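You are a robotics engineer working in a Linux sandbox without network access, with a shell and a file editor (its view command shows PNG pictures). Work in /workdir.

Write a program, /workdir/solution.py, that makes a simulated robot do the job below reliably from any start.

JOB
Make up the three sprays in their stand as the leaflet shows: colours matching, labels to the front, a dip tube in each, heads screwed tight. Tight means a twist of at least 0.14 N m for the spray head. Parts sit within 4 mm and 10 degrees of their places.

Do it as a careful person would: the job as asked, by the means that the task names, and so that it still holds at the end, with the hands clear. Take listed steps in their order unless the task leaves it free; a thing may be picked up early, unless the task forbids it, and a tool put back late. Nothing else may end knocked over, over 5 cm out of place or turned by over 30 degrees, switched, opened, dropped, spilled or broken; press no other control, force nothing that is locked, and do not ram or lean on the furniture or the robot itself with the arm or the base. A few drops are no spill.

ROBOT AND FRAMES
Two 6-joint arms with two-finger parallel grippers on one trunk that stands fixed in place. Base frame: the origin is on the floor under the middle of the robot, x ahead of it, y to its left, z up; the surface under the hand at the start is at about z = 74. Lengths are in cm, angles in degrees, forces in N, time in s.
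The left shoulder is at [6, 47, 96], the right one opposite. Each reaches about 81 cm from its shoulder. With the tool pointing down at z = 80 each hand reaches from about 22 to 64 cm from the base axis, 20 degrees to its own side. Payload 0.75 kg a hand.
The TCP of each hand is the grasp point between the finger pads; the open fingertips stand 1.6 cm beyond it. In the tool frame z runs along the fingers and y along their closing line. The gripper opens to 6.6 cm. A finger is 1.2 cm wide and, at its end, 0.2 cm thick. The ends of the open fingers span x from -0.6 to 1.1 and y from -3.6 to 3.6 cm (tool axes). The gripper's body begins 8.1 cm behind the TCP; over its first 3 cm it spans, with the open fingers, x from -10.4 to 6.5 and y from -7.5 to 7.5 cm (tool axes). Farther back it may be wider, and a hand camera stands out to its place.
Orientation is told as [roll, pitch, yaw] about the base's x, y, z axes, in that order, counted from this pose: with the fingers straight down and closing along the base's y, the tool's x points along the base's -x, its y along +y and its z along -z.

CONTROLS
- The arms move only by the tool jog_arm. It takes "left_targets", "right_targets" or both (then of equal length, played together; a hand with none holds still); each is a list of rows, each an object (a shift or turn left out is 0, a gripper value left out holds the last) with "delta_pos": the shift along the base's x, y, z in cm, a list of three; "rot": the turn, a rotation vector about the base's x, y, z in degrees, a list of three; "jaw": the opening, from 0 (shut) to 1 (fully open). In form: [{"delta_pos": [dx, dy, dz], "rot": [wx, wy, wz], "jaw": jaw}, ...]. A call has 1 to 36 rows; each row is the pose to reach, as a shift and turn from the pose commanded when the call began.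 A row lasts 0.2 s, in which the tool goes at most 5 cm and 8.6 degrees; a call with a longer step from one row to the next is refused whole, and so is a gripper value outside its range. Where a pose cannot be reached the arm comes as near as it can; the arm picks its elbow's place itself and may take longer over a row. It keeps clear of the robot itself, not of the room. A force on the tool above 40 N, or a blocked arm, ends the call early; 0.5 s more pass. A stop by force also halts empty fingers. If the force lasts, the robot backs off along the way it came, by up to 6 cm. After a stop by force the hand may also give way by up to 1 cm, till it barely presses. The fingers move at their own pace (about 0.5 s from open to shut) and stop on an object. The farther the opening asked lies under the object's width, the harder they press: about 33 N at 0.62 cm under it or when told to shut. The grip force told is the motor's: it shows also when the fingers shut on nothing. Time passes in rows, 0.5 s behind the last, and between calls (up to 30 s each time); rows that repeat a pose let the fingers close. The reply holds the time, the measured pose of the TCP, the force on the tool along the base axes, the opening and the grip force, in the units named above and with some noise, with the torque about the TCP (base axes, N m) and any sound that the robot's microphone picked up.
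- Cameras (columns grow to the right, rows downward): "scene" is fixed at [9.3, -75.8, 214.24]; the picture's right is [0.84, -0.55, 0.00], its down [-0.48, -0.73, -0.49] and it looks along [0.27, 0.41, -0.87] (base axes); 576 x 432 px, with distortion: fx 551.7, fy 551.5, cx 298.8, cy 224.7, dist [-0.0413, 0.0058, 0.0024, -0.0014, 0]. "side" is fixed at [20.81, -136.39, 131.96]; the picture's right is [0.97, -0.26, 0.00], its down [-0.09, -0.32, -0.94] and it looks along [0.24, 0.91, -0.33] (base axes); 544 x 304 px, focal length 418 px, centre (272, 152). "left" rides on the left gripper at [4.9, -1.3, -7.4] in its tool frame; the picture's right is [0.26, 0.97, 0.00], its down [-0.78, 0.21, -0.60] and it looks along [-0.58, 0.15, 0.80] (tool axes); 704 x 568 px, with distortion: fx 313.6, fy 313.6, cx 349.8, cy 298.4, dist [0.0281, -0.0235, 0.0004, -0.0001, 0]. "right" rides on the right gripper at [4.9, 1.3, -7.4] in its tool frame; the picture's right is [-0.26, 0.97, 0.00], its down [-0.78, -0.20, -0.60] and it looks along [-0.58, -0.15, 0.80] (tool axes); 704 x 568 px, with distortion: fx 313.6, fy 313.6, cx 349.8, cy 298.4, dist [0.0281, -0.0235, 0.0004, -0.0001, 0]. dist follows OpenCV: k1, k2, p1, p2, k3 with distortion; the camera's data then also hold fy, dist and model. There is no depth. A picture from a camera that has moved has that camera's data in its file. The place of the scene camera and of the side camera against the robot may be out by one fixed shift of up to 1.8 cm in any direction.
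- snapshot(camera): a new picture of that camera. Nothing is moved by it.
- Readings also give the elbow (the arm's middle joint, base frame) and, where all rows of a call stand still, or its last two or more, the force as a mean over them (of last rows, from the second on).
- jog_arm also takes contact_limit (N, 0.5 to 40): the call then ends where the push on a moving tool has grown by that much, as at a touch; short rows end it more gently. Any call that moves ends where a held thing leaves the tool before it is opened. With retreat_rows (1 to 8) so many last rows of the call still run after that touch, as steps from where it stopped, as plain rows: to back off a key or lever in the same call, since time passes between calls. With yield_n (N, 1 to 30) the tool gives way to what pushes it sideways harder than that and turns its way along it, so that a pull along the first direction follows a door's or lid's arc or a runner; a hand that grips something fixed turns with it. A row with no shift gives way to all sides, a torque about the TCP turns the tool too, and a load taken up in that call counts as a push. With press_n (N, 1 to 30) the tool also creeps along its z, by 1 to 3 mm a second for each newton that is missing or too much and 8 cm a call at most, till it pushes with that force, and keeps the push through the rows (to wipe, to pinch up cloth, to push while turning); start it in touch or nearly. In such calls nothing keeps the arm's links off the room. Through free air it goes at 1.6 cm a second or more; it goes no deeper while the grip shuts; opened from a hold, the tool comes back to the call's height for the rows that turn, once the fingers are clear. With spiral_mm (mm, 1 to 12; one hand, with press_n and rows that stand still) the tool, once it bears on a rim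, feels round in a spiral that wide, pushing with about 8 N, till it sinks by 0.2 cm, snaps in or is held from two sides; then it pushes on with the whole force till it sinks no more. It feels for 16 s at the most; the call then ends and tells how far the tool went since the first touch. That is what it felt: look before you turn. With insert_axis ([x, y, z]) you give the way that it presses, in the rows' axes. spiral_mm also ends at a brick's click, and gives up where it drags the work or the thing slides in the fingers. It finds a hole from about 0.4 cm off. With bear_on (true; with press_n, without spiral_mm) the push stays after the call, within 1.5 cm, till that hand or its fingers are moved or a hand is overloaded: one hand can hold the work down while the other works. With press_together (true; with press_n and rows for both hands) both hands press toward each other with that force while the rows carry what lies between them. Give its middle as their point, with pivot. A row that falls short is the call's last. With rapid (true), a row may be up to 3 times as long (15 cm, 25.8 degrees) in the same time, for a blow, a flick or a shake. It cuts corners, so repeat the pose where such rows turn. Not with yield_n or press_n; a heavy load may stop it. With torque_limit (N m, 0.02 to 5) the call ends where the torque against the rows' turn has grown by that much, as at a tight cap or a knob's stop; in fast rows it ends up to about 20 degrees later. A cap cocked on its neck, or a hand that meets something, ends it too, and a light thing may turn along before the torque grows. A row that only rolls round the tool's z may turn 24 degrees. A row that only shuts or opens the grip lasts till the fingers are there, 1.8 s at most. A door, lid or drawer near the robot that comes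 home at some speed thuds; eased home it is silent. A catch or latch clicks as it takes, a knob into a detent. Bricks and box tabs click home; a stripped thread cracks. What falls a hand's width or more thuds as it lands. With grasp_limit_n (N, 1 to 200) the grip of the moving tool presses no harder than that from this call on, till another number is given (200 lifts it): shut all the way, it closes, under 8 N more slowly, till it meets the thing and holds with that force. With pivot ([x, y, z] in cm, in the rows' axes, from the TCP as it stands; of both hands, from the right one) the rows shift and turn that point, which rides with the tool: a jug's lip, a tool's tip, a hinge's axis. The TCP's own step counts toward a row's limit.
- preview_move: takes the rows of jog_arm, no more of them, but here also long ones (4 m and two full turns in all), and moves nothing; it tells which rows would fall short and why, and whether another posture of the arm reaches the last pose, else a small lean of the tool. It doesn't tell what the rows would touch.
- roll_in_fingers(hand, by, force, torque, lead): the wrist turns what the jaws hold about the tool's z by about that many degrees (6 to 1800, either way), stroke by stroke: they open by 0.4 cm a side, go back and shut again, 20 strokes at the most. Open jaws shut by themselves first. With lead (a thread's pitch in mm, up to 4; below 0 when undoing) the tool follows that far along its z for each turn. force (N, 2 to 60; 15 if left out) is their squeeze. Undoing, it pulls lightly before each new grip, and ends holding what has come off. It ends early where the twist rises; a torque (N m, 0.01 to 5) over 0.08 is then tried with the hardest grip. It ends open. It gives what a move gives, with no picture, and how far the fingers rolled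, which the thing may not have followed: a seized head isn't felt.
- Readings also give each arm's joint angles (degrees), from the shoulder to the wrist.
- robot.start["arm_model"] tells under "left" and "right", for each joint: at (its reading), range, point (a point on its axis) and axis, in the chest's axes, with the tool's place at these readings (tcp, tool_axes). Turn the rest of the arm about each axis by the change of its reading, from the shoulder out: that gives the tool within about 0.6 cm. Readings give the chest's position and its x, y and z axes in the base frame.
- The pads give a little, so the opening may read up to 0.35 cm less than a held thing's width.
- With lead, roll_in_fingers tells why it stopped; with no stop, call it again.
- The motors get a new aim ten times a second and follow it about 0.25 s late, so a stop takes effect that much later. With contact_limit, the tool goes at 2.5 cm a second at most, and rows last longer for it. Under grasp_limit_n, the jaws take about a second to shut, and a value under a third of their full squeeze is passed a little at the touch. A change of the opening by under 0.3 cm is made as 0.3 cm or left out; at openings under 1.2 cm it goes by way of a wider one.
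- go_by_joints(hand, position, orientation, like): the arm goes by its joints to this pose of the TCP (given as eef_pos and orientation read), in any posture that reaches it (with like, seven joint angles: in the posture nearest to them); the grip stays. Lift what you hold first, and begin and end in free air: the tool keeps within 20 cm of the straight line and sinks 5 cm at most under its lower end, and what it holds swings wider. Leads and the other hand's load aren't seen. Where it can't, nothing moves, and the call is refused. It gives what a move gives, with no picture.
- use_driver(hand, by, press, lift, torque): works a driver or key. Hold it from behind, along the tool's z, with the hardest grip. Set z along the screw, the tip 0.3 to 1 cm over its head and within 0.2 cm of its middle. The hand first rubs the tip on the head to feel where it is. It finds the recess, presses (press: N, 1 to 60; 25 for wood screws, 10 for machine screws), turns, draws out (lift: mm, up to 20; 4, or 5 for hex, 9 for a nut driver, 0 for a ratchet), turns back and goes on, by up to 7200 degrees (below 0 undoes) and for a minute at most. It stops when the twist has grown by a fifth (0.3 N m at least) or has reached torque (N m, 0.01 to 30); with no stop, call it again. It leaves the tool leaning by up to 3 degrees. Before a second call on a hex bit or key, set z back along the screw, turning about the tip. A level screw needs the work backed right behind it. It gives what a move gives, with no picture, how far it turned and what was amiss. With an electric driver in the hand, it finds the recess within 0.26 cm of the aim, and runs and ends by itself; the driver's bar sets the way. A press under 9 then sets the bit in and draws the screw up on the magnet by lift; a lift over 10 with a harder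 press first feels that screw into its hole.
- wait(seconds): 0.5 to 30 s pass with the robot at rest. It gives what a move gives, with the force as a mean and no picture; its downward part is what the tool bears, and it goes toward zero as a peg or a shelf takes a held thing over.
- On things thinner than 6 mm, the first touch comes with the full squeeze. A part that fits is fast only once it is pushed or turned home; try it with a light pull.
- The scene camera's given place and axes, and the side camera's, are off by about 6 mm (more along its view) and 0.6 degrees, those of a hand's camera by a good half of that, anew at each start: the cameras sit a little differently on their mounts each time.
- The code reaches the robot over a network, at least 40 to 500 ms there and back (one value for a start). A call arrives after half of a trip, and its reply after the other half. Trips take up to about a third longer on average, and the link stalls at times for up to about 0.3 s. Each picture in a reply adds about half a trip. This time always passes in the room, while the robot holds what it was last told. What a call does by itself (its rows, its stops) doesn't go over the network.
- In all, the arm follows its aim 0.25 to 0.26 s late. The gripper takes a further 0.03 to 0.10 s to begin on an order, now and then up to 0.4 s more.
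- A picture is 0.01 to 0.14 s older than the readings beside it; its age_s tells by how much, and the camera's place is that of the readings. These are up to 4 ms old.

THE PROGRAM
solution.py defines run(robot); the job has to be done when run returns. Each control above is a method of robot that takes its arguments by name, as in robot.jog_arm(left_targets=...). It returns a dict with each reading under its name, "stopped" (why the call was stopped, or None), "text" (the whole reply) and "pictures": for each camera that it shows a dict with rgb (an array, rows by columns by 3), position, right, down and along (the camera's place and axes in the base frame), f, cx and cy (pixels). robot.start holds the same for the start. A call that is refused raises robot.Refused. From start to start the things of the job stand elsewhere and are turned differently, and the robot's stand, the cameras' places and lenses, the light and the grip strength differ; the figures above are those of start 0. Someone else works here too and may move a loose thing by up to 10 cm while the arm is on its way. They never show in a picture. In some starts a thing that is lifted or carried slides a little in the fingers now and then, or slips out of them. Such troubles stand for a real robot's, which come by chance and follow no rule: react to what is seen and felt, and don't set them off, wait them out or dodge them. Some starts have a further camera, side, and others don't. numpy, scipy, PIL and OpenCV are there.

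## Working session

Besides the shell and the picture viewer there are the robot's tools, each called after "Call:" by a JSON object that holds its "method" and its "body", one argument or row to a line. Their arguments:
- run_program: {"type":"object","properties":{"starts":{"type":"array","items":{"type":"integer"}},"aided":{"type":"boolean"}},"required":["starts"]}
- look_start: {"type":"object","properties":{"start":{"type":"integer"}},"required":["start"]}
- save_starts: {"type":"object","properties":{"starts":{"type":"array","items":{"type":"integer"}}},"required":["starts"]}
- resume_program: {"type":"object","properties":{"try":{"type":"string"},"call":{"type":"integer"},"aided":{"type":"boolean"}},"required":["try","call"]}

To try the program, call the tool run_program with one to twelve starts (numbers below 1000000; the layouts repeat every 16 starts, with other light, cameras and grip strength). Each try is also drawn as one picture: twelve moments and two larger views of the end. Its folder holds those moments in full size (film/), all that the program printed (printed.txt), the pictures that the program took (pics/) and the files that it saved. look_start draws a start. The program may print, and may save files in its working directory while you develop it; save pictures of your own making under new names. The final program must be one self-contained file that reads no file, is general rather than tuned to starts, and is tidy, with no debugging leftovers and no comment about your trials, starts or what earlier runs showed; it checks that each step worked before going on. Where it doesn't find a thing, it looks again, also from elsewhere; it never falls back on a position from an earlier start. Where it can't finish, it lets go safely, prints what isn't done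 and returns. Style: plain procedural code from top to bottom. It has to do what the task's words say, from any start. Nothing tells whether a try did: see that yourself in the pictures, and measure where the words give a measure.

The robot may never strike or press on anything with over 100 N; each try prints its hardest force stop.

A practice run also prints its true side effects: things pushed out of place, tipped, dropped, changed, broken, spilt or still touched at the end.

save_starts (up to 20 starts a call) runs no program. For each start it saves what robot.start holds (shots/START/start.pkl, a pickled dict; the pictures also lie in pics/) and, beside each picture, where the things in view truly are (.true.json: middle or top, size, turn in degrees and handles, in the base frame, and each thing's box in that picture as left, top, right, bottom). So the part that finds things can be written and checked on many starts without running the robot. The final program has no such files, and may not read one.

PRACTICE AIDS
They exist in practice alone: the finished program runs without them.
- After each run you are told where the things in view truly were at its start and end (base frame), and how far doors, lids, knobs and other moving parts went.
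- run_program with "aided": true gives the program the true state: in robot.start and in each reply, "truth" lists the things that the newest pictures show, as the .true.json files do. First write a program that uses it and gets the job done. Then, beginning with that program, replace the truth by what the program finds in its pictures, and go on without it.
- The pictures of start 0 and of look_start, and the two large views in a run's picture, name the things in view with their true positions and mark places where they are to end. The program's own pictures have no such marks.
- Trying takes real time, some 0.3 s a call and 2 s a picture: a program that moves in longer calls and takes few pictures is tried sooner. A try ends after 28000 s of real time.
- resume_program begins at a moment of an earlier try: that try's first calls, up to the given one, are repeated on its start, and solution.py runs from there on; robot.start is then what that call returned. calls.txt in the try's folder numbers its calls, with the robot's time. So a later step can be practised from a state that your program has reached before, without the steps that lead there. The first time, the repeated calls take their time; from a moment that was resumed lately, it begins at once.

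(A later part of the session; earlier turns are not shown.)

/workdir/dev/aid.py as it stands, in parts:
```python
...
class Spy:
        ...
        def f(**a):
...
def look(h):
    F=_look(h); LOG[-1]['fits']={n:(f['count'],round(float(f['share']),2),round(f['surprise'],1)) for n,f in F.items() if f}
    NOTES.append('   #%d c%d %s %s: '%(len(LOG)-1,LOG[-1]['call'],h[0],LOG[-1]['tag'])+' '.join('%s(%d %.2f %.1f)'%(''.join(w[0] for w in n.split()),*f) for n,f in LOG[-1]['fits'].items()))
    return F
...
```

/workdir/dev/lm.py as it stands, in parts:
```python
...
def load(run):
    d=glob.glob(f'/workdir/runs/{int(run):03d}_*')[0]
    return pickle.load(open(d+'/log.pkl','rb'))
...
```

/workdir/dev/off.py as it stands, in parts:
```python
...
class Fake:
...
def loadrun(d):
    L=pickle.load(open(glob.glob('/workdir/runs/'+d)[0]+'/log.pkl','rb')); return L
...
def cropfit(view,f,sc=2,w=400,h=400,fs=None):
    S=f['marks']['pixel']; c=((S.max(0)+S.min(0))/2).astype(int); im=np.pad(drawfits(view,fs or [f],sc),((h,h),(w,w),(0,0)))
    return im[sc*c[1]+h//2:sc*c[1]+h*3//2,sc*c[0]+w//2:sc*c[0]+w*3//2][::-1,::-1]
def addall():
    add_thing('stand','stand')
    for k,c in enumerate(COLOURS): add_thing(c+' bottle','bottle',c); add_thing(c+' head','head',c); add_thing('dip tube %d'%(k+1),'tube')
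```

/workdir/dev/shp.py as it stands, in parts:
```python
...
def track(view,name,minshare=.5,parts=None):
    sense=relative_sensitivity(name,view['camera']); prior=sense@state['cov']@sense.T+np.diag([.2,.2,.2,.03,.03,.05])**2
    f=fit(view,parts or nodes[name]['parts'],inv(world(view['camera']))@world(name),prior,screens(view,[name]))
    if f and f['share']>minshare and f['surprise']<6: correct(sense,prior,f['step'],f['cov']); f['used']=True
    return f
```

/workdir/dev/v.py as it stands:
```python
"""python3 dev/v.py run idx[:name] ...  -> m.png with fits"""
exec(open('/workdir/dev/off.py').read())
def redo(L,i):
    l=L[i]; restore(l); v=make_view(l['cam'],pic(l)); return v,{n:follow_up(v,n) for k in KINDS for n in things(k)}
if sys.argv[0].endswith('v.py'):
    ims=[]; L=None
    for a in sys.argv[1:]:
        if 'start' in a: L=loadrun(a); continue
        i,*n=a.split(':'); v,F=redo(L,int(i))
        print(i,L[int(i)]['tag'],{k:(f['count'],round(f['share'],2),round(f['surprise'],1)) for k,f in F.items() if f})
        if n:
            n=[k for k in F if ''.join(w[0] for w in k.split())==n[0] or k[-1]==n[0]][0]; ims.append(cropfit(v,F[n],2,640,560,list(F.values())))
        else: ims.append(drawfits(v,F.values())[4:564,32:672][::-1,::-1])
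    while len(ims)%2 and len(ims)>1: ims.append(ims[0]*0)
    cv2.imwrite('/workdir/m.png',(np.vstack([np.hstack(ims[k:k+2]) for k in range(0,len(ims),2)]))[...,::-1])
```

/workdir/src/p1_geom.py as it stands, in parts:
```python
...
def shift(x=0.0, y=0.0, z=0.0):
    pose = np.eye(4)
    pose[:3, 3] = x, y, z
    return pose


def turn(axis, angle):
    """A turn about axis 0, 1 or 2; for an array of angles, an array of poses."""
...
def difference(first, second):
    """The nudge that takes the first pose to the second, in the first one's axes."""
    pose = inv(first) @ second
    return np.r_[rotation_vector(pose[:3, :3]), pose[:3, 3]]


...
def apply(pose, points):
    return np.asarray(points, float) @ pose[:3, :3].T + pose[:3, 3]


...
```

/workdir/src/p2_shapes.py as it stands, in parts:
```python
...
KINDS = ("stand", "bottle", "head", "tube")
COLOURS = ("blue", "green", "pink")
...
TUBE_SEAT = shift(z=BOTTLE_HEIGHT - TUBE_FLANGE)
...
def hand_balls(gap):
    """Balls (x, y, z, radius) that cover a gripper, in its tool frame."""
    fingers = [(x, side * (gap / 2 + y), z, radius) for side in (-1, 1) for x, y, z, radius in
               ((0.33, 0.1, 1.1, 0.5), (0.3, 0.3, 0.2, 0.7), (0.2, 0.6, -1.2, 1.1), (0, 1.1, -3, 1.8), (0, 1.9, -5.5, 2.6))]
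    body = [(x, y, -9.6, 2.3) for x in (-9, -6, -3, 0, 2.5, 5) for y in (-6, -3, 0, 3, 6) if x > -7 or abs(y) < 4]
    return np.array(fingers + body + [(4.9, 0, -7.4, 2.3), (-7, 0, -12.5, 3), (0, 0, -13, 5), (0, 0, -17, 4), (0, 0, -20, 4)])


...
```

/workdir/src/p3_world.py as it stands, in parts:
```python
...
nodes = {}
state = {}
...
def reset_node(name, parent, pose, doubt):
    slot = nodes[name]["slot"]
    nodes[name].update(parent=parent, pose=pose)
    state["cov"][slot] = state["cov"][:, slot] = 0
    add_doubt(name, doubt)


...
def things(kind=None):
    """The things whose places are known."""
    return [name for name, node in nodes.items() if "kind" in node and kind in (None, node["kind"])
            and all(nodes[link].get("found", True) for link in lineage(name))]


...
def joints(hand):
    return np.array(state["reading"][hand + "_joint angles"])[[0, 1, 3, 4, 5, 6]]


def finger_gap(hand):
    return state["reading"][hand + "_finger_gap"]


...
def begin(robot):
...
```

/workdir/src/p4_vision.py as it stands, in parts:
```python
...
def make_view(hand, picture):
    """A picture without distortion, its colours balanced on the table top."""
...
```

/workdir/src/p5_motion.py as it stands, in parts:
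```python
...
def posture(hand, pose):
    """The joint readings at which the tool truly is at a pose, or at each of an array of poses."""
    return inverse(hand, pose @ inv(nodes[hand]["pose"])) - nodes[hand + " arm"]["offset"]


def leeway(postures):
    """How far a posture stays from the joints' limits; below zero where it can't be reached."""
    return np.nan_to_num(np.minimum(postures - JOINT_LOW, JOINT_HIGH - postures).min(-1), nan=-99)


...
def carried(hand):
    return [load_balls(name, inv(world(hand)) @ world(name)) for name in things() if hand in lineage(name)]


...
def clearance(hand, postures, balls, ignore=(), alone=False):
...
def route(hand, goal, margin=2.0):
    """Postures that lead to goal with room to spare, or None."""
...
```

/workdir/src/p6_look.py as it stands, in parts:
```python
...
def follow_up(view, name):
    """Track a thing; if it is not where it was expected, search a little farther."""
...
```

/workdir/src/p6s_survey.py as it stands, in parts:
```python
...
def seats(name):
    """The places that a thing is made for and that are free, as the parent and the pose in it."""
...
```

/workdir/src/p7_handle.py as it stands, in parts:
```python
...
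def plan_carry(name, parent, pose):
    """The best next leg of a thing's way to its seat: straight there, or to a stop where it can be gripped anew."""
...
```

View /workdir/m.png

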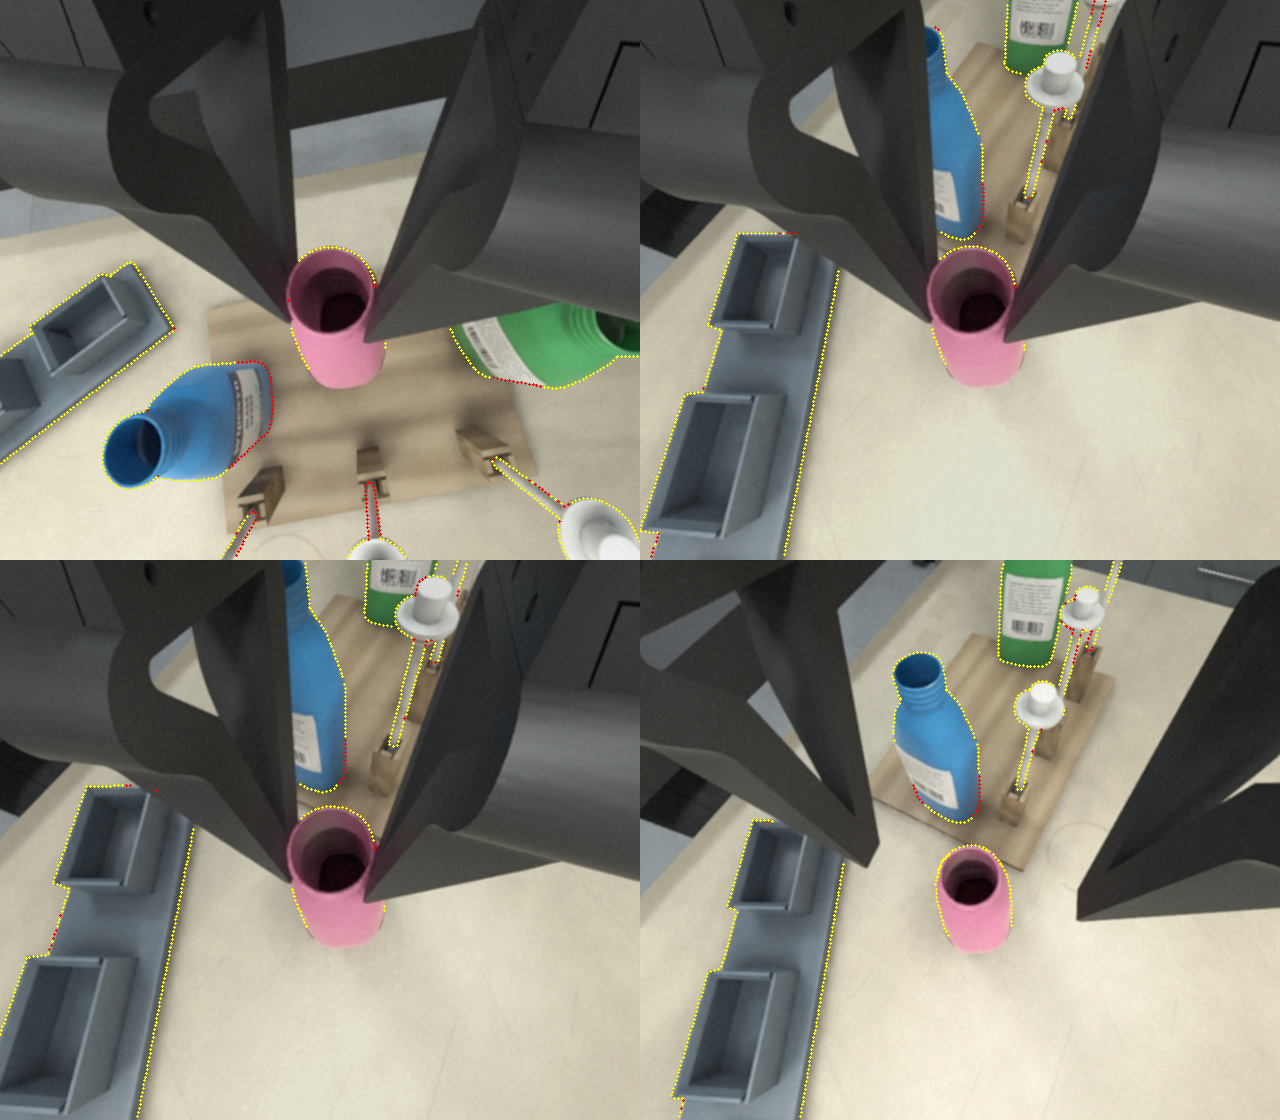

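```bash
cd /workdir && cat > dev/t1.py <<'E'
exec(open('/workdir/dev/v.py').read())
L=loadrun('017_start48')
redo(L,11); state['surveys']=1; n='pink bottle'
leg=plan_carry(n,*seats(n)[0]); print(leg[0],leg[1],leg[5])
redo(L,16)
pose=shift(z=1.6)@leg[5]@inv(nodes[n]['pose']); g=posture('left',pose); print(g,leeway(g),joints('left'))
print(posture('left',shift(z=1.6)@leg[5]@leg[3]), difference(leg[3],inv(nodes[n]['pose'])))
balls=np.vstack([hand_balls(finger_gap('left'))]+carried('left'))
print(clearance('left',np.array([joints('left'),g]),balls))
for k in range(5):
    t=time.time(); r=route('left',g); print(r and len(r),time.time()-t)
C=pickle.load(open('runs/017_start59/calls.pkl','rb'))
for c in C[684:689]: print(c[0],c[1],c[2],{k:v for k,v in c[3].items() if k.startswith('left') or k=='time_s'})
C=pickle.load(open('runs/017_start56/calls.pkl','rb'))
for c in C[333:342]: print(c[0],c[1],c[2],{k:v for k,v in c[3].items() if k in('left_eef_pos','left_finger_gap','left_finger_force','left_ft_force','time_s')})
E
python3 dev/t1.py
```

```text
8.145237716714314 left [[ 1.  0.  0. 48.]
 [ 0.  1.  0. -2.]
 [ 0.  0.  1. 74.]
 [ 0.  0.  0.  1.]]
[  50.11   61.7    19.51   -3.99   83.01 -157.77] -9.796263964117404 [  44.8    3.1  114.5   -9.1   42.9 -150.8]
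[  50.82   50.88   43.07   -6.23   65.83 -156.07] [ 0.52 -4.85 -1.23  0.7  -0.12 -0.51]
[3.49 1.6 ]
3 2.5509936809539795
3 2.2615551948547363
3 2.6903188228607178
3 2.59675931930542
3 2.159419298171997
685 jog_arm {'left_targets': (3, {'jaw': 0.0}), 'grasp_limit_n': 200} {'time_s': 1083.8, 'left_eef_pos': [32.63, 0.36, 93.59], 'left_orientation': [-2.6, 1.4, -39.6], 'left_ft_force': [-5.3, 8.9, 0.1], 'left_mean force': [-5.57, 9.8, -1.59], 'left_wrist_torque': [-0.15, -0.21, 0.01], 'left_finger_gap': 2.19, 'left_finger_force': 31.3, 'left_joint angles': [59.2, 40.2, 0.0, 52.7, 2.9, 87.6, 19.4], 'left_elbow': [18.29, 26.5, 115.1], "left joints allow a turn about the tool's z of": [190.0, -150.0]}
686 jog_arm {'left_targets': (2, {'delta_pos': [0.04008508693168977, 0.15516568754676663, 0.5131226589925859], 'rot': [-1.2919330299126417, -1.4845203636488085, -14.268803566136338]}), 'torque_limit': 0.3} {'time_s': 1084.9, 'left_eef_pos': [32.62, 0.4, 93.58], 'left_orientation': [-2.8, 0.4, -53.3], 'left_ft_force': [10.6, -19.4, 4.1], 'left_wrist_torque': [0.61, 0.25, 0.01], 'left_finger_gap': 2.19, 'left_finger_force': 30.5, 'left_joint angles': [59.2, 39.7, 0.0, 53.6, 2.9, 86.8, 5.7], 'left_elbow': [18.2, 26.61, 115.29], "left joints allow a turn about the tool's z of": [180.0, -170.0]}
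687 jog_arm {'left_targets': (26, {'delta_pos': [0.3532327795379757, 0.03844159497291888, -0.5406407872625607], 'rot': [-3.1001675546193157, -5.56779304292047, -89.0950613279248]}), 'torque_limit': 0.3} {'time_s': 1091.0, 'left_eef_pos': [33.41, 0.59, 93.7], 'left_orientation': [0.2, -4.7, -136.4], 'left_ft_force': [-3.6, 6.1, -0.2], 'left_wrist_torque': [-0.39, 0.06, 1.57], 'left_finger_gap': 2.92, 'left_finger_force': 31.0, 'left_joint angles': [57.7, 39.1, 0.0, 54.5, 4.5, 85.3, -79.0], 'left_elbow': [18.59, 27.11, 115.52], "left joints allow a turn about the tool's z of": [90.0, -260.0]}
688 jog_arm {'left_targets': (1, {'delta_pos': [0.3778465794327559, 0.17363334681024623, 0.08777825186234622], 'rot': [0.006382574783920892, 0.6160099674460475, 6.438891781798817]})} {'time_s': 1092.0, 'left_eef_pos': [33.46, 0.61, 93.71], 'left_orientation': [0.1, -4.8, -135.4], 'left_ft_force': [1.2, -1.2, -0.5], 'left_wrist_torque': [0.02, 0.18, 0.43], 'left_finger_gap': 2.92, 'left_finger_force': 30.8, 'left_joint angles': [57.6, 39.2, 0.0, 54.5, 4.6, 85.3, -78.1], 'left_elbow': [18.59, 27.11, 115.52], "left joints allow a turn about the tool's z of": [90.0, -250.0]}
689 jog_arm {'left_targets': (3, {'jaw': 1.0}), 'grasp_limit_n': 200} {'time_s': 1093.5, 'left_eef_pos': [33.43, 0.63, 93.71], 'left_orientation': [0.1, -4.7, -136.3], 'left_ft_force': [-3.5, 7.1, -4.5], 'left_mean force': [-3.2, 5.28, -4.16], 'left_wrist_torque': [-0.33, -0.13, 0.06], 'left_finger_gap': 6.6, 'left_finger_force': 0.1, 'left_joint angles': [57.7, 39.1, 0.0, 54.5, 4.5, 85.4, -79.0], 'left_elbow': [18.59, 27.11, 115.52], "left joints allow a turn about the tool's z of": [90.0, -250.0]}
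334 jog_arm {'left_targets': (2, {'delta_pos': [0.32721885955561447, 0.6738380575568579, 1.1165762137154616], 'rot': [-3.021609324261743, -2.234304901836247, -0.22528923104968465]})} {'time_s': 543.0, 'left_eef_pos': [32.79, -0.3, 105.66], 'left_ft_force': [10.9, -21.5, 7.7], 'left_finger_gap': 1.1, 'left_finger_force': 13.6}
335 jog_arm {'left_targets': (1, {'delta_pos': [-0.5892170210482206, -0.31849087065261017, -0.02780518062670012], 'rot': [-0.04676818063874559, 0.16614178610655003, 0.2869973735117558]})} {'time_s': 544.1, 'left_eef_pos': [32.54, -0.44, 105.59], 'left_ft_force': [12.5, -21.6, 8.1], 'left_finger_gap': 1.1, 'left_finger_force': 13.6}
336 wait {'seconds': 0.5} {'time_s': 545.4, 'left_eef_pos': [32.55, -0.44, 105.59], 'left_ft_force': [12.6, -21.3, 8.1], 'left_finger_gap': 1.1, 'left_finger_force': 13.9}
337 snapshot {'camera': 'left'} {}
338 jog_arm {'left_targets': (2, {'delta_pos': [0.25044687144784206, 0.12444656820724287, -1.6099390469302506], 'rot': [-0.29287309117240784, 0.4498285666969632, 0.11294557583816736]})} {'time_s': 547.5, 'left_eef_pos': [32.57, -0.29, 103.9], 'left_ft_force': [10.2, -18.1, 5.5], 'left_finger_gap': 1.1, 'left_finger_force': 13.6}
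339 jog_arm {'left_targets': (12, {'delta_pos': [0.048376659117217, -0.3401919981555932, -13.913465828611677], 'rot': [2.30555936964697, 0.8504445759897749, 1.0387638129398766]})} {'time_s': 550.8, 'left_eef_pos': [32.6, -0.12, 92.46], 'left_ft_force': [2.1, -2.7, 5.0], 'left_finger_gap': 1.1, 'left_finger_force': 13.7}
340 jog_arm {'left_targets': (2, {'delta_pos': [0.17254104250439894, -0.2830197760223956, -0.19073724936370695], 'rot': [-0.6252150038535932, -0.34396155507413806, 0.07410227767105539]})} {'time_s': 552.0, 'left_eef_pos': [32.6, -0.11, 92.2], 'left_ft_force': [-2.5, 3.3, -1.3], 'left_finger_gap': 0.0, 'left_finger_force': 0.1}
341 wait {'seconds': 0.5} {'time_s': 553.4, 'left_eef_pos': [32.6, -0.11, 92.2], 'left_ft_force': [-1.4, 2.5, -0.9], 'left_finger_gap': 0.0, 'left_finger_force': 0.1}
342 snapshot {'camera': 'left'} {}
```

```bash
cd /workdir && grep -h "stroke" runs/017_start*/notes.txt | awk '$6>700' | cut -c1-110; grep -h "SOUND\|REACH" runs/017_start*/notes.txt | cut -c1-200 | head -30; grep -h -A1 "placed .* head" runs/017_start*/notes.txt | grep -v '^--' | paste - - | cut -c1-200
```

```text
c499 t667 stroke pink head 754 z 88.00 0.46 stopped in row 26 (right hand): the arm was blocked; the commanded
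c584 t799 stroke green head 752 z 88.05 0.33 stopped in row 26 (right hand): the arm was blocked; the commande
c671 t931 stroke blue head 750 z 87.89 0.31 stopped in row 26 (right hand): the arm was blocked; the commanded
c436 t676 stroke pink head 730 z 87.84 0.0 stopped in row 19 (right hand): the torque grew by the amount asked
c449 t691 stroke pink head 733 z 87.87 -0.05 stopped in row 5 (right hand): the torque grew by the amount aske
c463 t707 stroke pink head 737 z 87.87 0.0 stopped in row 5 (right hand): the torque grew by the amount asked;
c476 t722 stroke pink head 740 z 87.83 0.02 stopped in row 4 (right hand): the torque grew by the amount asked
c490 t738 stroke pink head 743 z 87.87 0.0 stopped in row 4 (right hand): the torque grew by the amount asked;
c504 t756 stroke pink head 772 z 87.73 0.55 stopped in row 14 (right hand): the arm was blocked; the commanded
c603 t917 stroke green head 732 z 87.89 -0.01 stopped in row 19 (right hand): the torque grew by the amount as
c617 t936 stroke green head 761 z 87.80 0.37 stopped in row 14 (right hand): the arm was blocked; the commande
c630 t952 stroke green head 764 z 87.77 -0.03 stopped in row 5 (right hand): the torque grew by the amount ask
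c643 t968 stroke green head 767 z 87.78 -0.02 stopped in row 4 (right hand): the torque grew by the amount ask
c656 t982 stroke green head 770 z 87.79 0.0 stopped in row 4 (right hand): the torque grew by the amount asked
c670 t1000 stroke green head 797 z 87.76 0.44 stopped in row 13 (right hand): the arm was blocked; the command
c683 t1016 stroke green head 800 z 87.79 -0.06 stopped in row 5 (right hand): the torque grew by the amount as
c696 t1030 stroke green head 803 z 87.77 -0.07 stopped in row 4 (right hand): the torque grew by the amount as
c710 t1048 stroke green head 831 z 87.73 0.39 stopped in row 12 (right hand): the arm was blocked; the command
c809 t1215 stroke blue head 758 z 87.85 1.83 None
c450 t601 stroke pink head 751 z 87.82 0.4 stopped in row 26 (right hand): the arm was blocked; the commanded 
c535 t733 stroke green head 752 z 88.01 0.31 stopped in row 26 (right hand): the arm was blocked; the commande
c619 t868 stroke blue head 757 z 88.05 0.45 stopped in row 26 (right hand): the arm was blocked; the commanded
c555 t832 stroke pink head 749 z 87.97 0.37 stopped in row 25 (right hand): the arm was blocked; the commanded
c569 t851 stroke pink head 776 z 87.83 0.44 stopped in row 13 (right hand): the arm was blocked; the commanded
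c582 t866 stroke pink head 779 z 87.87 -0.12 stopped in row 5 (right hand): the torque grew by the amount aske
c680 t1032 stroke green head 749 z 87.79 0.45 stopped in row 26 (right hand): the arm was blocked; the command
c694 t1050 stroke green head 772 z 87.82 0.23 stopped in row 11 (right hand): the arm was blocked; the command
c709 t1070 stroke green head 799 z 87.76 0.31 stopped in row 13 (right hand): the arm was blocked; the command
c724 t1090 stroke green head 826 z 87.72 0.34 stopped in row 13 (right hand): the arm was blocked; the command
c806 t1238 stroke blue head 733 z 87.80 -0.03 stopped in row 20 (right hand): the torque grew by the amount as
c474 t804 stroke blue head 751 z 87.79 0.39 stopped in row 24 (right hand): the arm was blocked; the commanded
c571 t969 stroke green head 753 z 87.76 0.39 stopped in row 26 (right hand): the arm was blocked; the commande
c655 t1120 stroke pink head 753 z 87.93 0.34 stopped in row 26 (left hand): the arm was blocked; the commanded
c539 t776 stroke pink head 732 z 87.84 -0.1 stopped in row 19 (right hand): the torque grew by the amount aske
c674 t983 stroke green head 749 z 87.85 0.37 stopped in row 26 (right hand): the arm was blocked; the commande
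c786 t1157 stroke blue head 749 z 88.01 0.35 stopped in row 25 (right hand): the arm was blocked; the commande
c471 t619 stroke pink head 759 z 87.78 1.82 None
c572 t766 stroke green head 725 z 87.78 -0.02 stopped in row 18 (right hand): the torque grew by the amount as
c585 t779 stroke green head 729 z 87.81 -0.03 stopped in row 4 (right hand): the torque grew by the amount ask
c598 t792 stroke green head 732 z 87.80 0.01 stopped in row 5 (right hand): the torque grew by the amount aske
c611 t804 stroke green head 735 z 87.82 -0.05 stopped in row 4 (right hand): the torque grew by the amount ask
c626 t820 stroke green head 768 z 87.70 0.38 stopped in row 13 (right hand): the arm was blocked; the commande
c840 t1136 stroke blue head 751 z 87.94 0.27 stopped in row 26 (right hand): the torque grew by the amount ask
c517 t854 stroke pink head 755 z 87.73 0.37 stopped in row 26 (right hand): the arm was blocked; the commanded
c601 t1009 stroke green head 758 z 87.96 1.98 None
c733 t1251 stroke blue head 758 z 88.01 2.07 None
c857 t1153 stroke blue head 752 z 87.90 0.38 stopped in row 26 (right hand): the arm was blocked; the commande
c870 t1172 stroke blue head 754 z 87.90 -0.06 stopped in row 4 (right hand): the torque grew by the amount ask
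c967 t1315 stroke green head 754 z 87.87 0.38 stopped in row 26 (right hand): the arm was blocked; the command
c1065 t1466 stroke pink head 729 z 87.91 0.06 stopped in row 18 (right hand): the torque grew by the amount as
c628 t815 stroke pink head 755 z 87.81 0.48 stopped in row 26 (right hand): the arm was blocked; the commanded
c723 t954 stroke green head 754 z 87.83 0.43 stopped in row 26 (right hand): the arm was blocked; the commande
c867 t1162 stroke blue head 750 z 87.79 0.46 stopped in row 26 (right hand): the arm was blocked; the commande
c478 t736 stroke blue head 727 z 87.89 0.0 stopped in row 17 (right hand): the torque grew by the amount asked
c562 t883 stroke green head 730 z 87.80 -0.03 stopped in row 19 (right hand): the torque grew by the amount as
c687 t1091 stroke pink head 759 z 88.07 1.57 None
c504 t672 placed pink head [ 0.41  0.02 -0.25 -0.07  0.04  0.13] True False False	        true [43.0, -20.7, 91.3] y-61.0 t0 z[87.8, 94.8] | est-true [-0.55 -0.19  0.19] y-1.0 t0.5
c589 t803 placed green head [-0.17 -0.11 -1.76 -0.01  0.01  0.12] True False False	        true [37.6, -10.9, 91.3] y-63.0 t0 z[87.8, 94.8] | est-true [-0.39 -0.15  0.17] y-0.5 t0.3
c676 t936 placed blue head [-0.23  0.1   2.86 -0.08  0.01  0.07] True False False	        true [32.1, -1.0, 91.3] y-58.0 t0 z[87.8, 94.8] | est-true [-0.27 -0.16  0.1 ] y-0.9 t0.2
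c441 t682 placed pink head [ 0.12 -0.07  0.78 -0.08 -0.03  0.08] True False False	        true [31.1, -21.2, 91.3] y-99.0 t0 z[87.8, 94.8] | est-true [-0.29  0.08  0.08] y0.8 t0.1
c454 t697 placed pink head [ 0.13 -0.06  0.64 -0.11 -0.04  0.09] True False False	        true [31.1, -21.2, 91.3] y-99.0 t0 z[87.8, 94.8] | est-true [-0.3   0.11  0.08] y0.6 t0.1
c468 t713 placed pink head [ 0.21  0.1   0.7  -0.13 -0.02  0.09] True False False	        true [31.1, -21.1, 91.3] y-99.0 t0 z[87.8, 94.8] | est-true [-0.28  0.03  0.09] y0.7 t0.2
c481 t728 placed pink head [ 0.14  0.2   0.77 -0.14 -0.02  0.06] True False False	        true [31.1, -21.1, 91.3] y-99.0 t0 z[87.8, 94.8] | est-true [-0.28  0.03  0.06] y0.8 t0.2
c495 t743 placed pink head [-0.06  0.12  0.8  -0.13 -0.04  0.08] True False False	        true [31.1, -21.2, 91.3] y-99.0 t0 z[87.8, 94.8] | est-true [-0.28  0.14  0.08] y0.8 t0.2
c509 t761 placed pink head [ 0.22  0.58  2.29 -0.15  0.02  0.07] True False False	        true [31.1, -21.1, 91.3] y-97.0 t0 z[87.8, 94.8] | est-true [-0.26  0.02  0.07] y0.3 t0.6
c608 t922 placed green head [ 0.26  0.11 -0.42 -0.1  -0.    0.04] True False False	        true [32.8, -10.1, 91.3] y-100.0 t0 z[87.8, 94.8] | est-true [-0.2   0.08  0.05] y0.6 t0.2
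c622 t942 placed green head [ 0.38  0.27 -0.29 -0.13  0.03  0.04] True False False	        true [32.1, -9.8, 91.3] y-104.0 t0 z[87.8, 94.8] | est-true [-0.3   0.13  0.05] y0.8 t0.5
c635 t958 placed green head [ 0.19  0.15 -0.38 -0.15  0.05 -0.02] True False False	        true [32.1, -9.8, 91.3] y-104.0 t0 z[87.8, 94.8] | est-true [-0.24  0.17 -0.02] y0.7 t0.3
c648 t973 placed green head [ 0.34  0.15 -0.36 -0.14  0.04 -0.03] True False False	        true [32.1, -9.8, 91.3] y-104.0 t0 z[87.8, 94.8] | est-true [-0.26  0.15 -0.02] y0.7 t0.4
c661 t988 placed green head [ 0.3   0.05 -0.39 -0.15  0.05 -0.03] True False False	        true [32.1, -9.8, 91.3] y-104.0 t0 z[87.8, 94.8] | est-true [-0.24  0.18 -0.02] y0.6 t0.4
c675 t1006 placed green head [ 0.42  0.57  0.32 -0.13  0.06  0.01] True False False	        true [32.1, -9.8, 91.3] y-103.0 t0 z[87.8, 94.8] | est-true [-0.24  0.13  0.02] y0.4 t0.8
c688 t1021 placed green head [ 0.38  0.33 -0.36 -0.15  0.06 -0.03] True False False	        true [32.1, -9.7, 91.3] y-104.0 t0 z[87.8, 94.8] | est-true [-0.22  0.07 -0.02] y0.7 t0.6
c701 t1036 placed green head [ 0.28  0.36 -0.29 -0.17  0.06 -0.01] True False False	        true [32.1, -9.8, 91.3] y-103.0 t0 z[87.8, 94.8] | est-true [-0.21  0.19  0.  ] y-0.3 t0.5
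c715 t1054 placed green head [ 0.53  0.62  0.3  -0.17  0.09 -0.01] True False False	        true [32.1, -9.8, 91.3] y-103.0 t0 z[87.8, 94.8] | est-true [-0.21  0.16  0.01] y0.3 t0.8
c814 t1220 placed blue head [ 0.03 -0.13 -2.31 -0.03  0.03  0.05] True False False	        true [34.7, 1.1, 91.3] y-106.0 t0 z[87.8, 94.8] | est-true [-0.31  0.14  0.06] y0.8 t0.2
c455 t606 placed pink head [-0.41 -0.43  2.72  0.04  0.01  0.09] True False False	        true [36.4, -24.1, 91.3] y-61.0 t0 z[87.8, 94.8] | est-true [ 0.42 -0.22  0.08] y1.0 t0.6
c540 t737 placed green head [-0.04 -0.08 -0.71  0.06 -0.01  0.12] True False False	        true [31.5, -14.1, 91.3] y-64.0 t0 z[87.8, 94.8] | est-true [ 0.22 -0.28  0.14] y0.6 t0.2
c624 t872 placed blue head [ 0.39 -0.39 -5.55  0.12  0.    0.12] True False False	        true [26.6, -4.1, 91.3] y-69.0 t0 z[87.8, 94.8] | est-true [ 0.05 -0.33  0.15] y0.7 t0.4
c560 t837 placed pink head [ 0.23 -0.24 -0.5  -0.05 -0.06  0.11] True False False	        true [32.7, -21.1, 91.3] y-93.0 t0 z[87.8, 94.8] | est-true [0.38 0.05 0.11] y0.8 t0.3
c574 t856 placed pink head [ 0.28  0.03 -1.04 -0.09 -0.05  0.08] True False False	        true [32.7, -21.1, 91.3] y-94.0 t0 z[87.8, 94.8] | est-true [0.4  0.07 0.09] y1.3 t0.2
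c587 t871 placed pink head [ 0.18  0.17 -2.1  -0.09 -0.06  0.07] True False False	        true [32.7, -21.1, 91.3] y-94.0 t0 z[87.8, 94.8] | est-true [0.4  0.06 0.08] y0.2 t0.2
c685 t1037 placed green head [ 0.41 -0.02 -1.08 -0.05 -0.02  0.05] True False False	        true [33.1, -9.9, 91.3] y-94.0 t0 z[87.8, 94.8] | est-true [0.34 0.05 0.06] y1.3 t0.3
c714 t1075 placed green head [ 1.9  -0.05 -3.29 -0.15 -0.21 -0.02] True False False	        true [32.6, -9.8, 91.3] y-96.0 t0 z[87.8, 94.8] | est-true [ 0.59  0.06 -0.02] y1.0 t1.8
c729 t1095 placed green head [ 1.07  0.26 -0.92 -0.11 -0.04 -0.01] True False False	        true [32.6, -9.8, 91.3] y-96.0 t0 z[87.8, 94.8] | est-true [0.55 0.09 0.  ] y1.7 t0.9
c811 t1244 placed blue head [ 0.51 -0.02 -2.49 -0.02 -0.04  0.04] True False False	        true [33.5, 1.3, 91.3] y-96.0 t0 z[87.8, 94.8] | est-true [0.31 0.13 0.03] y-0.0 t0.4
c479 t810 placed blue head [-0.13 -0.16 -0.95  0.05  0.03  0.02] True False False	        true [34.2, -17.7, 91.3] y92.0 t0 z[87.8, 94.8] | est-true [1.09 0.07 0.03] y0.2 t0.2
c576 t974 placed green head [ 0.09  0.21 -2.68  0.02  0.07  0.06] True False False	        true [33.0, -6.3, 91.3] y87.0 t0 z[87.8, 94.8] | est-true [ 1.12 -0.    0.08] y0.2 t0.2
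c610 t1020 placed pink head [ 0.27 -0.11 -0.45  0.09 -0.02  0.01]	        true [33.3, 4.9, 92.1] y94.0 t0 z[88.6, 95.6] | est-true [1.08 0.06 0.  ] y-0.3 t0.1
c660 t1125 placed pink head [ 0.63  0.72 -0.48 -0.06  0.07  0.03] True False False	        true [33.2, 4.8, 91.3] y89.0 t0 z[87.8, 94.8] | est-true [1.04 0.03 0.06] y0.3 t0.9
c544 t781 placed pink head [-0.18  0.1  -4.34 -0.08  0.02  0.04] True False False	        true [29.2, -20.9, 91.3] y-105.0 t0 z[87.8, 94.8] | est-true [-0.21 -0.03  0.06] y0.7 t0.2
c679 t988 placed green head [-0.08  0.12  1.74 -0.04  0.    0.04] True False False	        true [31.1, -9.9, 91.3] y-99.0 t0 z[87.8, 94.8] | est-true [-0.24 -0.    0.07] y0.8 t0.1
c791 t1162 placed blue head [ 0.55  0.57  3.3  -0.03  0.04  0.05] True False False	        true [33.1, 1.1, 91.3] y-98.0 t0 z[87.8, 94.8] | est-true [-0.31  0.03  0.08] y1.4 t0.8
c476 t624 placed pink head [ 0.84  0.05 -4.59  0.01 -0.04  0.01] True False False	        true [31.9, -23.2, 91.3] y-96.0 t0 z[87.8, 94.8] | est-true [0.27 0.09 0.05] y0.7 t0.8
c577 t771 placed green head [ 0.3  -0.16 -0.4  -0.1  -0.01 -0.02] True False False	        true [32.1, -11.9, 91.3] y-92.0 t0 z[87.8, 94.8] | est-true [0.22 0.11 0.01] y0.8 t0.4
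c590 t784 placed green head [ 0.7   0.13 -0.43 -0.11  0.06 -0.03] True False False	        true [32.1, -12.0, 91.3] y-92.0 t0 z[87.8, 94.8] | est-true [0.26 0.2  0.  ] y0.8 t0.7
c603 t797 placed green head [ 0.68  0.17 -0.34 -0.13  0.05 -0.02] True False False	        true [32.1, -11.9, 91.3] y-92.0 t0 z[87.8, 94.8] | est-true [0.25 0.11 0.01] y0.9 t0.6
c616 t809 placed green head [ 0.86  0.25 -0.3  -0.14  0.07 -0.03] True False False	        true [32.1, -11.9, 91.3] y-92.0 t0 z[87.8, 94.8] | est-true [0.25 0.12 0.01] y0.9 t0.8
c631 t825 placed green head [ 0.98  0.49  0.5  -0.1   0.06  0.03] True False False	        true [32.1, -12.0, 91.3] y-91.0 t0 z[87.8, 94.8] | est-true [0.23 0.17 0.07] y0.7 t1.0
c845 t1140 placed blue head [ 0.3   0.49 -1.14 -0.01  0.01  0.05] True False False	        true [32.4, -0.8, 91.3] y-93.0 t0 z[87.8, 94.8] | est-true [0.18 0.14 0.07] y0.5 t0.4
c522 t859 placed pink head [ 0.08 -0.32  1.   -0.02 -0.02  0.13] True False False	        true [47.7, -16.2, 91.3] y-45.0 t0 z[87.8, 94.8] | est-true [-0.55 -0.35  0.11] y-0.8 t0.2
c606 t1015 placed green head [ 0.51 -0.31 -1.62  0.02 -0.    0.09] True False False	        true [40.0, -8.1, 91.3] y-48.0 t0 z[87.8, 94.8] | est-true [-0.48 -0.28  0.09] y-0.4 t0.4
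c738 t1257 placed blue head [ 0.62 -0.39 -0.6   0.09 -0.04  0.1 ] True False False	        true [32.2, -0.1, 91.3] y-47.0 t0 z[87.8, 94.8] | est-true [-0.37 -0.15  0.13] y-0.4 t0.5
c862 t1158 placed blue head [ 0.21  0.15 -2.83  0.03 -0.03  0.07] True False False	        true [46.9, -18.8, 91.3] y130.0 t0 z[87.8, 94.8] | est-true [-0.21 -0.06  0.1 ] y-0.1 t0.3
c875 t1177 placed blue head [-0.12  0.34 -0.95  0.03  0.07  0.08] True False False	        true [47.0, -18.9, 91.3] y130.0 t0 z[87.8, 94.8] | est-true [-0.26 -0.05  0.1 ] y-0.2 t0.3
c972 t1320 placed green head [-0.23  0.36 -1.88 -0.05  0.    0.07] True False False	        true [40.1, -10.2, 91.3] y126.0 t0 z[87.8, 94.8] | est-true [-0.18  0.05  0.09] y0.4 t0.4
c1070 t1472 placed pink head [ 0.01  0.26 -1.34 -0.08 -0.01  0.12] True False False	        true [33.2, -1.4, 91.3] y127.0 t0 z[87.8, 94.8] | est-true [-0.11  0.03  0.12] y-0.2 t0.3
c633 t819 placed pink head [-0.08 -0.36 -2.09 -0.08 -0.01  0.11] True False False	        true [49.6, -16.7, 91.3] y-48.0 t0 z[87.8, 94.8] | est-true [ 0.38 -0.21  0.12] y-0.0 t0.4
c728 t958 placed green head [ 0.29 -0.5  -0.01 -0.06  0.02  0.08] True False False	        true [41.7, -8.7, 91.3] y-46.0 t0 z[87.8, 94.8] | est-true [ 0.48 -0.18  0.09] y0.1 t0.6
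c872 t1167 placed blue head [-0.3  -0.23  2.57 -0.01 -0.04  0.07] True False False	        true [33.9, -0.7, 91.3] y-43.0 t0 z[87.8, 94.8] | est-true [ 0.5  -0.21  0.08] y-0.3 t0.4
c483 t741 placed blue head [ 0.24  0.12 -2.48  0.05  0.    0.11] True False False	        true [28.4, -22.7, 91.3] y77.0 t0 z[87.8, 94.8] | est-true [0.92 0.59 0.13] y0.4 t0.1
c567 t888 placed green head [ 0.48 -0.07 -1.34  0.01  0.01  0.03] True False False	        true [30.5, -11.8, 91.3] y78.0 t0 z[87.8, 94.8] | est-true [0.8  0.65 0.06] y0.5 t0.2
c692 t1096 placed pink head [-0.24  1.06  2.13 -0.05 -0.06  0.13] True False False	        true [33.7, -1.3, 91.3] y72.0 t0 z[87.8, 94.8] | est-true [0.64 0.69 0.19] y1.2 t1.1
```

```bash
cd /workdir && sed -n '598,603p' runs/017_start56/calls.txt; sed -n '678,684p' runs/017_start55/calls.txt; cp -r src src_w5; cat > solution.py <<'E'
import numpy as np, pickle
def run(robot):
    r=robot.start
    print({k:v for k,v in r.items() if k.startswith('right') and 'elbow' not in k})
    if r['right_finger_gap']>5:
        r=robot.snapshot(camera='right'); pickle.dump((robot.start,r),open('p.pkl','wb')); return
    from scipy.spatial.transform import Rotation as R
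    z=R.from_euler('xyz',r['right_orientation'],degrees=True).apply([0,0,-1])
    for n in (30,10,10):
        r=robot.jog_arm(right_targets=[{'rot':(z*3*k).tolist()} for k in range(1,n+1)],torque_limit=0.25)
        print(r['stopped'],r['right_wrist_torque'],r['right_joint angles'],r['right_finger_gap'])
E
```

```text
598 997.8 s snapshot
599 1000.1 s jog_arm
600 1002.8 s jog_arm
601 1009.1 s jog_arm
602 1010.1 s jog_arm
603 1011.9 s jog_arm
678 889.3 s jog_arm
679 890.5 s jog_arm
680 896.4 s jog_arm
681 897.5 s wait
682 897.6 s snapshot
683 898.9 s wait
684 902.4 s jog_arm
```

Call:
{"method": "resume_program", "body": {
  "try": "017_start56",
  "call": 600,
  "aided": true
}}

```text
start 56: the program ran to its end; ended at 1013 s after 3 calls; force stops 0; side effects: refill green head is still touched; picture: runs/018_start56/film.png
truly, at the start (base frame, cm): spray stand middle [51.4, -4.4, 76.1], turned -82.0 degrees; refill bottle middle [45.4, 18.7, 81.9], turned 12.0 degrees; dip tube middle [51.4, 33.4, 82.0], turned 96.0 degrees; refill bottle middle [38.5, 34.8, 81.9], turned -2.0 degrees; dip tube middle [52.2, 25.9, 82.0], turned 96.0 degrees; refill bottle middle [46.5, 31.5, 81.9], turned -68.0 degrees; dip tube middle [53.3, 18.8, 82.0], turned 96.0 degrees; spray head middle [41.9, -43.6, 79.7], turned -16.0 degrees; spray head middle [46.1, -29.0, 79.7], turned -16.0 degrees; spray head middle [45.9, -36.9, 79.7], turned -16.0 degrees; spray head board middle [45.8, -36.9, 75.7], turned -106.0 degrees; bottle and tube board middle [46.8, 25.5, 77.0], turned -84.0 degrees
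truly, at the end (base frame, cm): spray stand middle [40.6, -8.8, 76.1], turned -46.0 degrees; refill bottle middle [32.8, -0.8, 82.3], turned -46.0 degrees; dip tube middle [32.7, -0.9, 83.4], turned -4.0 degrees; refill bottle middle [40.4, -8.8, 82.4], turned -52.0 degrees; dip tube middle [40.5, -8.8, 83.5], turned 68.0 degrees; refill bottle middle [48.3, -16.8, 82.3], turned -51.0 degrees; dip tube middle [48.4, -16.8, 83.4], turned -56.0 degrees; spray head middle [41.9, -43.7, 79.7], turned -16.0 degrees; spray head middle [39.6, -8.2, 91.4], turned -49.0 degrees; spray head middle [47.7, -16.2, 91.3], turned -45.0 degrees; spray head board middle [45.8, -36.9, 75.7], turned -106.0 degrees; bottle and tube board middle [46.9, 25.5, 77.0], turned -84.0 degrees
{'right_eef_pos': [40.38, -8.13, 94.0], 'right_orientation': [1.9, -2.8, 5.0], 'right_ft_force': [6.3, 7.4, 0.6], 'right_wrist_torque': [0.25, -0.35, 0.07], 'right_finger_gap': 2.21, 'right_finger_force': 25.0, 'right_joint angles': [48.7, 32.3, 0.0, 65.9, -0.5, 78.6, 43.7], "right joints allow a turn about the tool's z of": [130.0, -220.0]}
stopped in row 21 (right hand): the torque grew by the amount asked; the commanded pose is now the measured one [-0.14, 0.0, 0.01] [49.2, 32.1, 0.0, 66.2, -1.1, 78.9, 100.0] 2.21
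stopped in row 3 (right hand): the torque grew by the amount asked; the commanded pose is now the measured one [-0.21, 0.03, 0.03] [49.3, 32.1, 0.0, 66.2, -1.2, 78.9, 101.3] 2.23
stopped in row 3 (right hand): the torque grew by the amount asked; the commanded pose is now the measured one [-0.14, 0.02, 0.01] [49.4, 32.1, 0.0, 66.2, -1.3, 78.9, 102.7] 2.25
```

Call:
{"method": "resume_program", "body": {
  "try": "017_start55",
  "call": 681,
  "aided": true
}}

```text
start 55: the program ran to its end; ended at 898 s after 1 calls; force stops 0; side effects: none; picture: runs/019_start55/film.png
truly, at the start (base frame, cm): spray stand middle [40.3, -12.7, 76.1], turned -89.0 degrees; refill bottle middle [32.1, 8.6, 81.9], turned 53.0 degrees; dip tube middle [43.3, 24.3, 82.0], turned 91.0 degrees; refill bottle middle [34.2, 24.5, 81.9], turned 161.0 degrees; dip tube middle [43.4, 16.8, 82.0], turned 91.0 degrees; refill bottle middle [34.3, 16.8, 81.9], turned 6.0 degrees; dip tube middle [43.8, 9.6, 82.0], turned 91.0 degrees; spray head middle [35.4, -58.2, 79.7], turned -10.0 degrees; spray head middle [38.1, -43.3, 79.7], turned -10.0 degrees; spray head middle [38.8, -51.1, 79.7], turned -10.0 degrees; bottle and tube board middle [38.1, 16.8, 77.0], turned -89.0 degrees
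truly, at the end (base frame, cm): spray stand middle [32.1, -12.9, 76.1], turned -92.0 degrees; refill bottle middle [32.4, -1.6, 82.3], turned -97.0 degrees; dip tube middle [32.3, -1.6, 83.4], turned 57.0 degrees; refill bottle middle [32.1, -12.8, 82.3], turned -97.0 degrees; dip tube middle [32.1, -12.8, 83.4], turned 119.0 degrees; refill bottle middle [31.8, -24.1, 82.3], turned -97.0 degrees; dip tube middle [31.8, -24.0, 83.4], turned -76.0 degrees; spray head middle [32.3, -2.5, 91.9], turned 83.0 degrees; spray head middle [32.1, -12.0, 91.3], turned -91.0 degrees; spray head middle [31.9, -23.2, 91.3], turned -96.0 degrees; bottle and tube board middle [38.1, 16.8, 77.0], turned -89.0 degrees
{'right_eef_pos': [32.74, -1.81, 99.7], 'right_orientation': [-0.2, 2.1, 78.3], 'right_ft_force': [1.8, 4.0, 4.8], 'right_mean force': [1.87, 4.28, 4.91], 'right_wrist_torque': [-0.24, 0.22, -0.04], 'right_finger_gap': 6.59, 'right_finger_force': 0.0, 'right_joint angles': [59.7, 38.8, 0.0, 43.5, -0.9, 99.6, -18.8]}
```

```bash
cd /workdir && cat > dev/t1.py <<'E'
exec(open('/workdir/dev/off.py').read())
st,r=pickle.load(open('runs/019_start55/p.pkl','rb'))
im=r['pictures']['right']['rgb']; cv2.imwrite('m.png',cv2.resize(im[::-1,::-1,::-1],None,fx=1.6,fy=1.6,interpolation=cv2.INTER_CUBIC))
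for t in r['truth']: print(t['name'],t['centre'],t['yaw'],t['tilt'],t['foot_top_z'])
E
python3 dev/t1.py
```

```text
spray stand [32.1, -12.9, 76.1] -92.0 0 [74.0, 78.2]
refill bottle [32.4, -1.6, 82.3] -97.0 0 [75.2, 89.4]
dip tube [32.3, -1.6, 83.4] 57.0 0 [76.2, 90.6]
refill bottle [32.1, -12.8, 82.3] -97.0 0 [75.2, 89.4]
dip tube [32.1, -12.8, 83.4] 119.0 0 [76.2, 90.6]
refill bottle [31.8, -24.1, 82.3] -97.0 0 [75.2, 89.4]
dip tube [31.8, -24.0, 83.4] -76.0 0 [76.2, 90.6]
spray head [32.3, -2.5, 91.9] 83.0 0 [88.4, 95.4]
spray head [32.1, -12.0, 91.3] -91.0 0 [87.8, 94.8]
spray head [31.9, -23.2, 91.3] -96.0 0 [87.8, 94.8]
bottle and tube board [38.1, 16.8, 77.0] -89.0 0 [74.0, 80.0]
```

View /workdir/m.png

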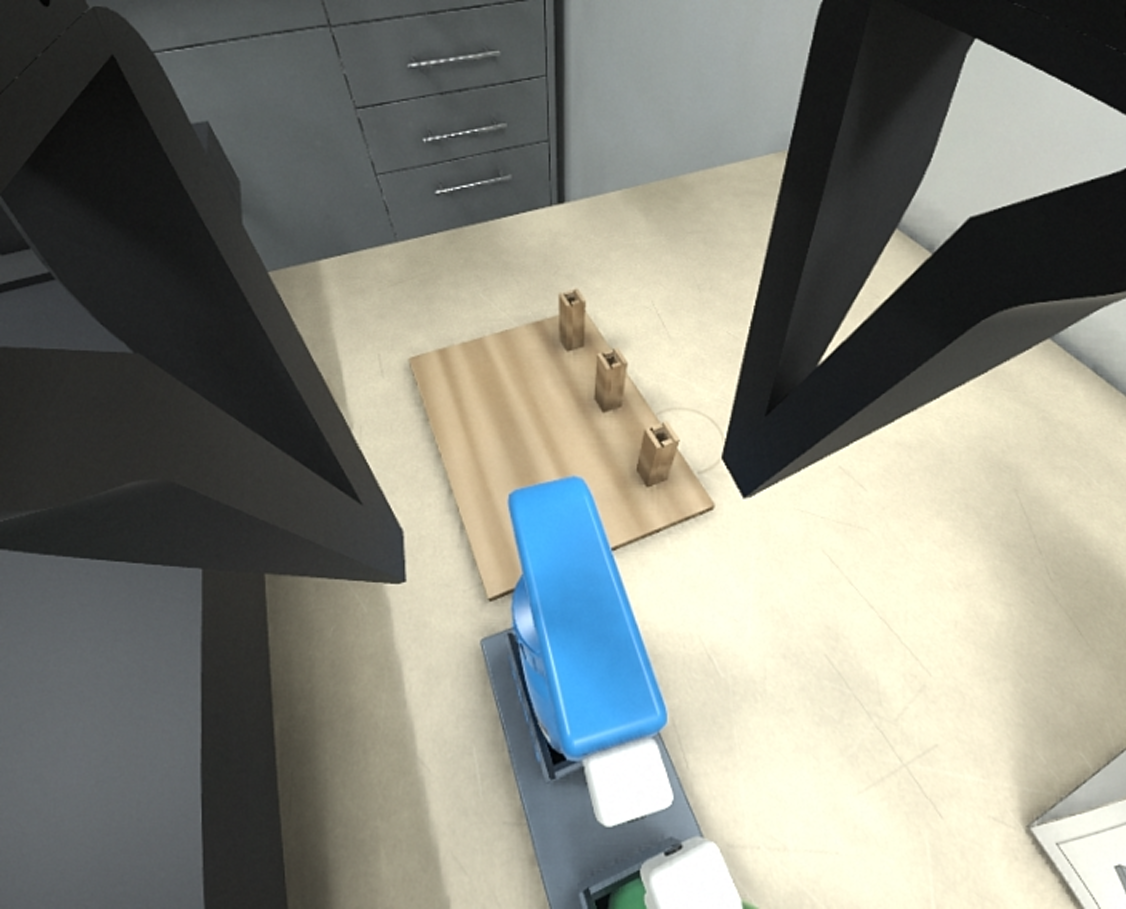

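```bash
cd /workdir && cat > dev/t1.py <<'E'
exec(open('/workdir/dev/off.py').read())
st,r=pickle.load(open('runs/019_start55/p.pkl','rb'))
C=pickle.load(open('runs/017_start55/calls.pkl','rb'))
rd=dict(C[680][3]); p=r['pictures']['right']; rd['pictures']={'left':p,'right':p}
begin(Fake(rd)); addall()
S=shift(32.1,-12.9,74)@turn(2,-92)
def put(n,par,pose,d): reset_node(n,par,pose,d); nodes[n].update(found=True,front=1)
put('stand',None,S,(.1,.1,1,.3,.3,.1))
for k,c in enumerate(COLOURS):
    put(c+' bottle','stand',seats(c+' bottle')[0][1]@turn(2,-5),(.3,.3,1,.1,.1,.05))
    put('dip tube %d'%(k+1),c+' bottle',TUBE_SEAT,(.3,.3,1,.1,.1,.05))
    put(c+' head',c+' bottle',shift(z=13.2 if k==0 else 12.6)@turn(2,180 if k==0 else 4),(1,1,2,.15,.15,.15))
v=make_view('right',p); track(v,'right')
F={n:follow_up(v,n) for k in KINDS for n in things(k)}
print({k:(f['count'],round(f['share'],2),round(f['surprise'],1),f['step']) for k,f in F.items() if f})
cv2.imwrite('m.png',cropfit(v,F['blue head'],3,900,900,list(F.values()))[...,::-1])
print(p['rgb'][568-390,704-370],v['image'][568-390,704-370])
print(v['image'][568-390,704-410:704-380].astype(int))
E
python3 dev/t1.py
```

```text
{'stand': (60, np.float64(0.87), 1.2, array([ 0.31, -0.76, -3.85,  0.73, -0.4 ,  0.34])), 'blue head': (113, np.float64(0.99), 0.8, array([-0.01,  0.42, -1.16,  0.16,  0.05,  0.01])), 'green head': (30, np.float64(0.8), 0.8, array([-0.02, -0.45,  0.26, -0.17, -0.02,  0.04]))}
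[ 61 151 222] [ 51.09 126.46 185.6 ]
[[214 213 188]
 [214 212 188]
 [213 211 187]
 [213 209 185]
 [212 208 184]
 [212 208 184]
 [211 206 183]
 [210 204 181]
 [210 204 182]
 [211 206 185]
 [206 206 194]
 [176 193 197]
 [119 158 186]
 [ 76 136 184]
 [ 62 135 193]
 [ 66 142 203]
 [ 77 151 210]
 [ 80 153 210]
 [ 69 144 203]
 [ 60 138 198]
 [ 57 136 197]
 [ 56 135 196]
 [ 55 134 195]
 [ 55 133 193]
 [ 54 131 192]
 [ 54 130 191]
 [ 53 130 190]
 [ 53 130 188]
 [ 53 129 188]
 [ 53 128 187]]
```

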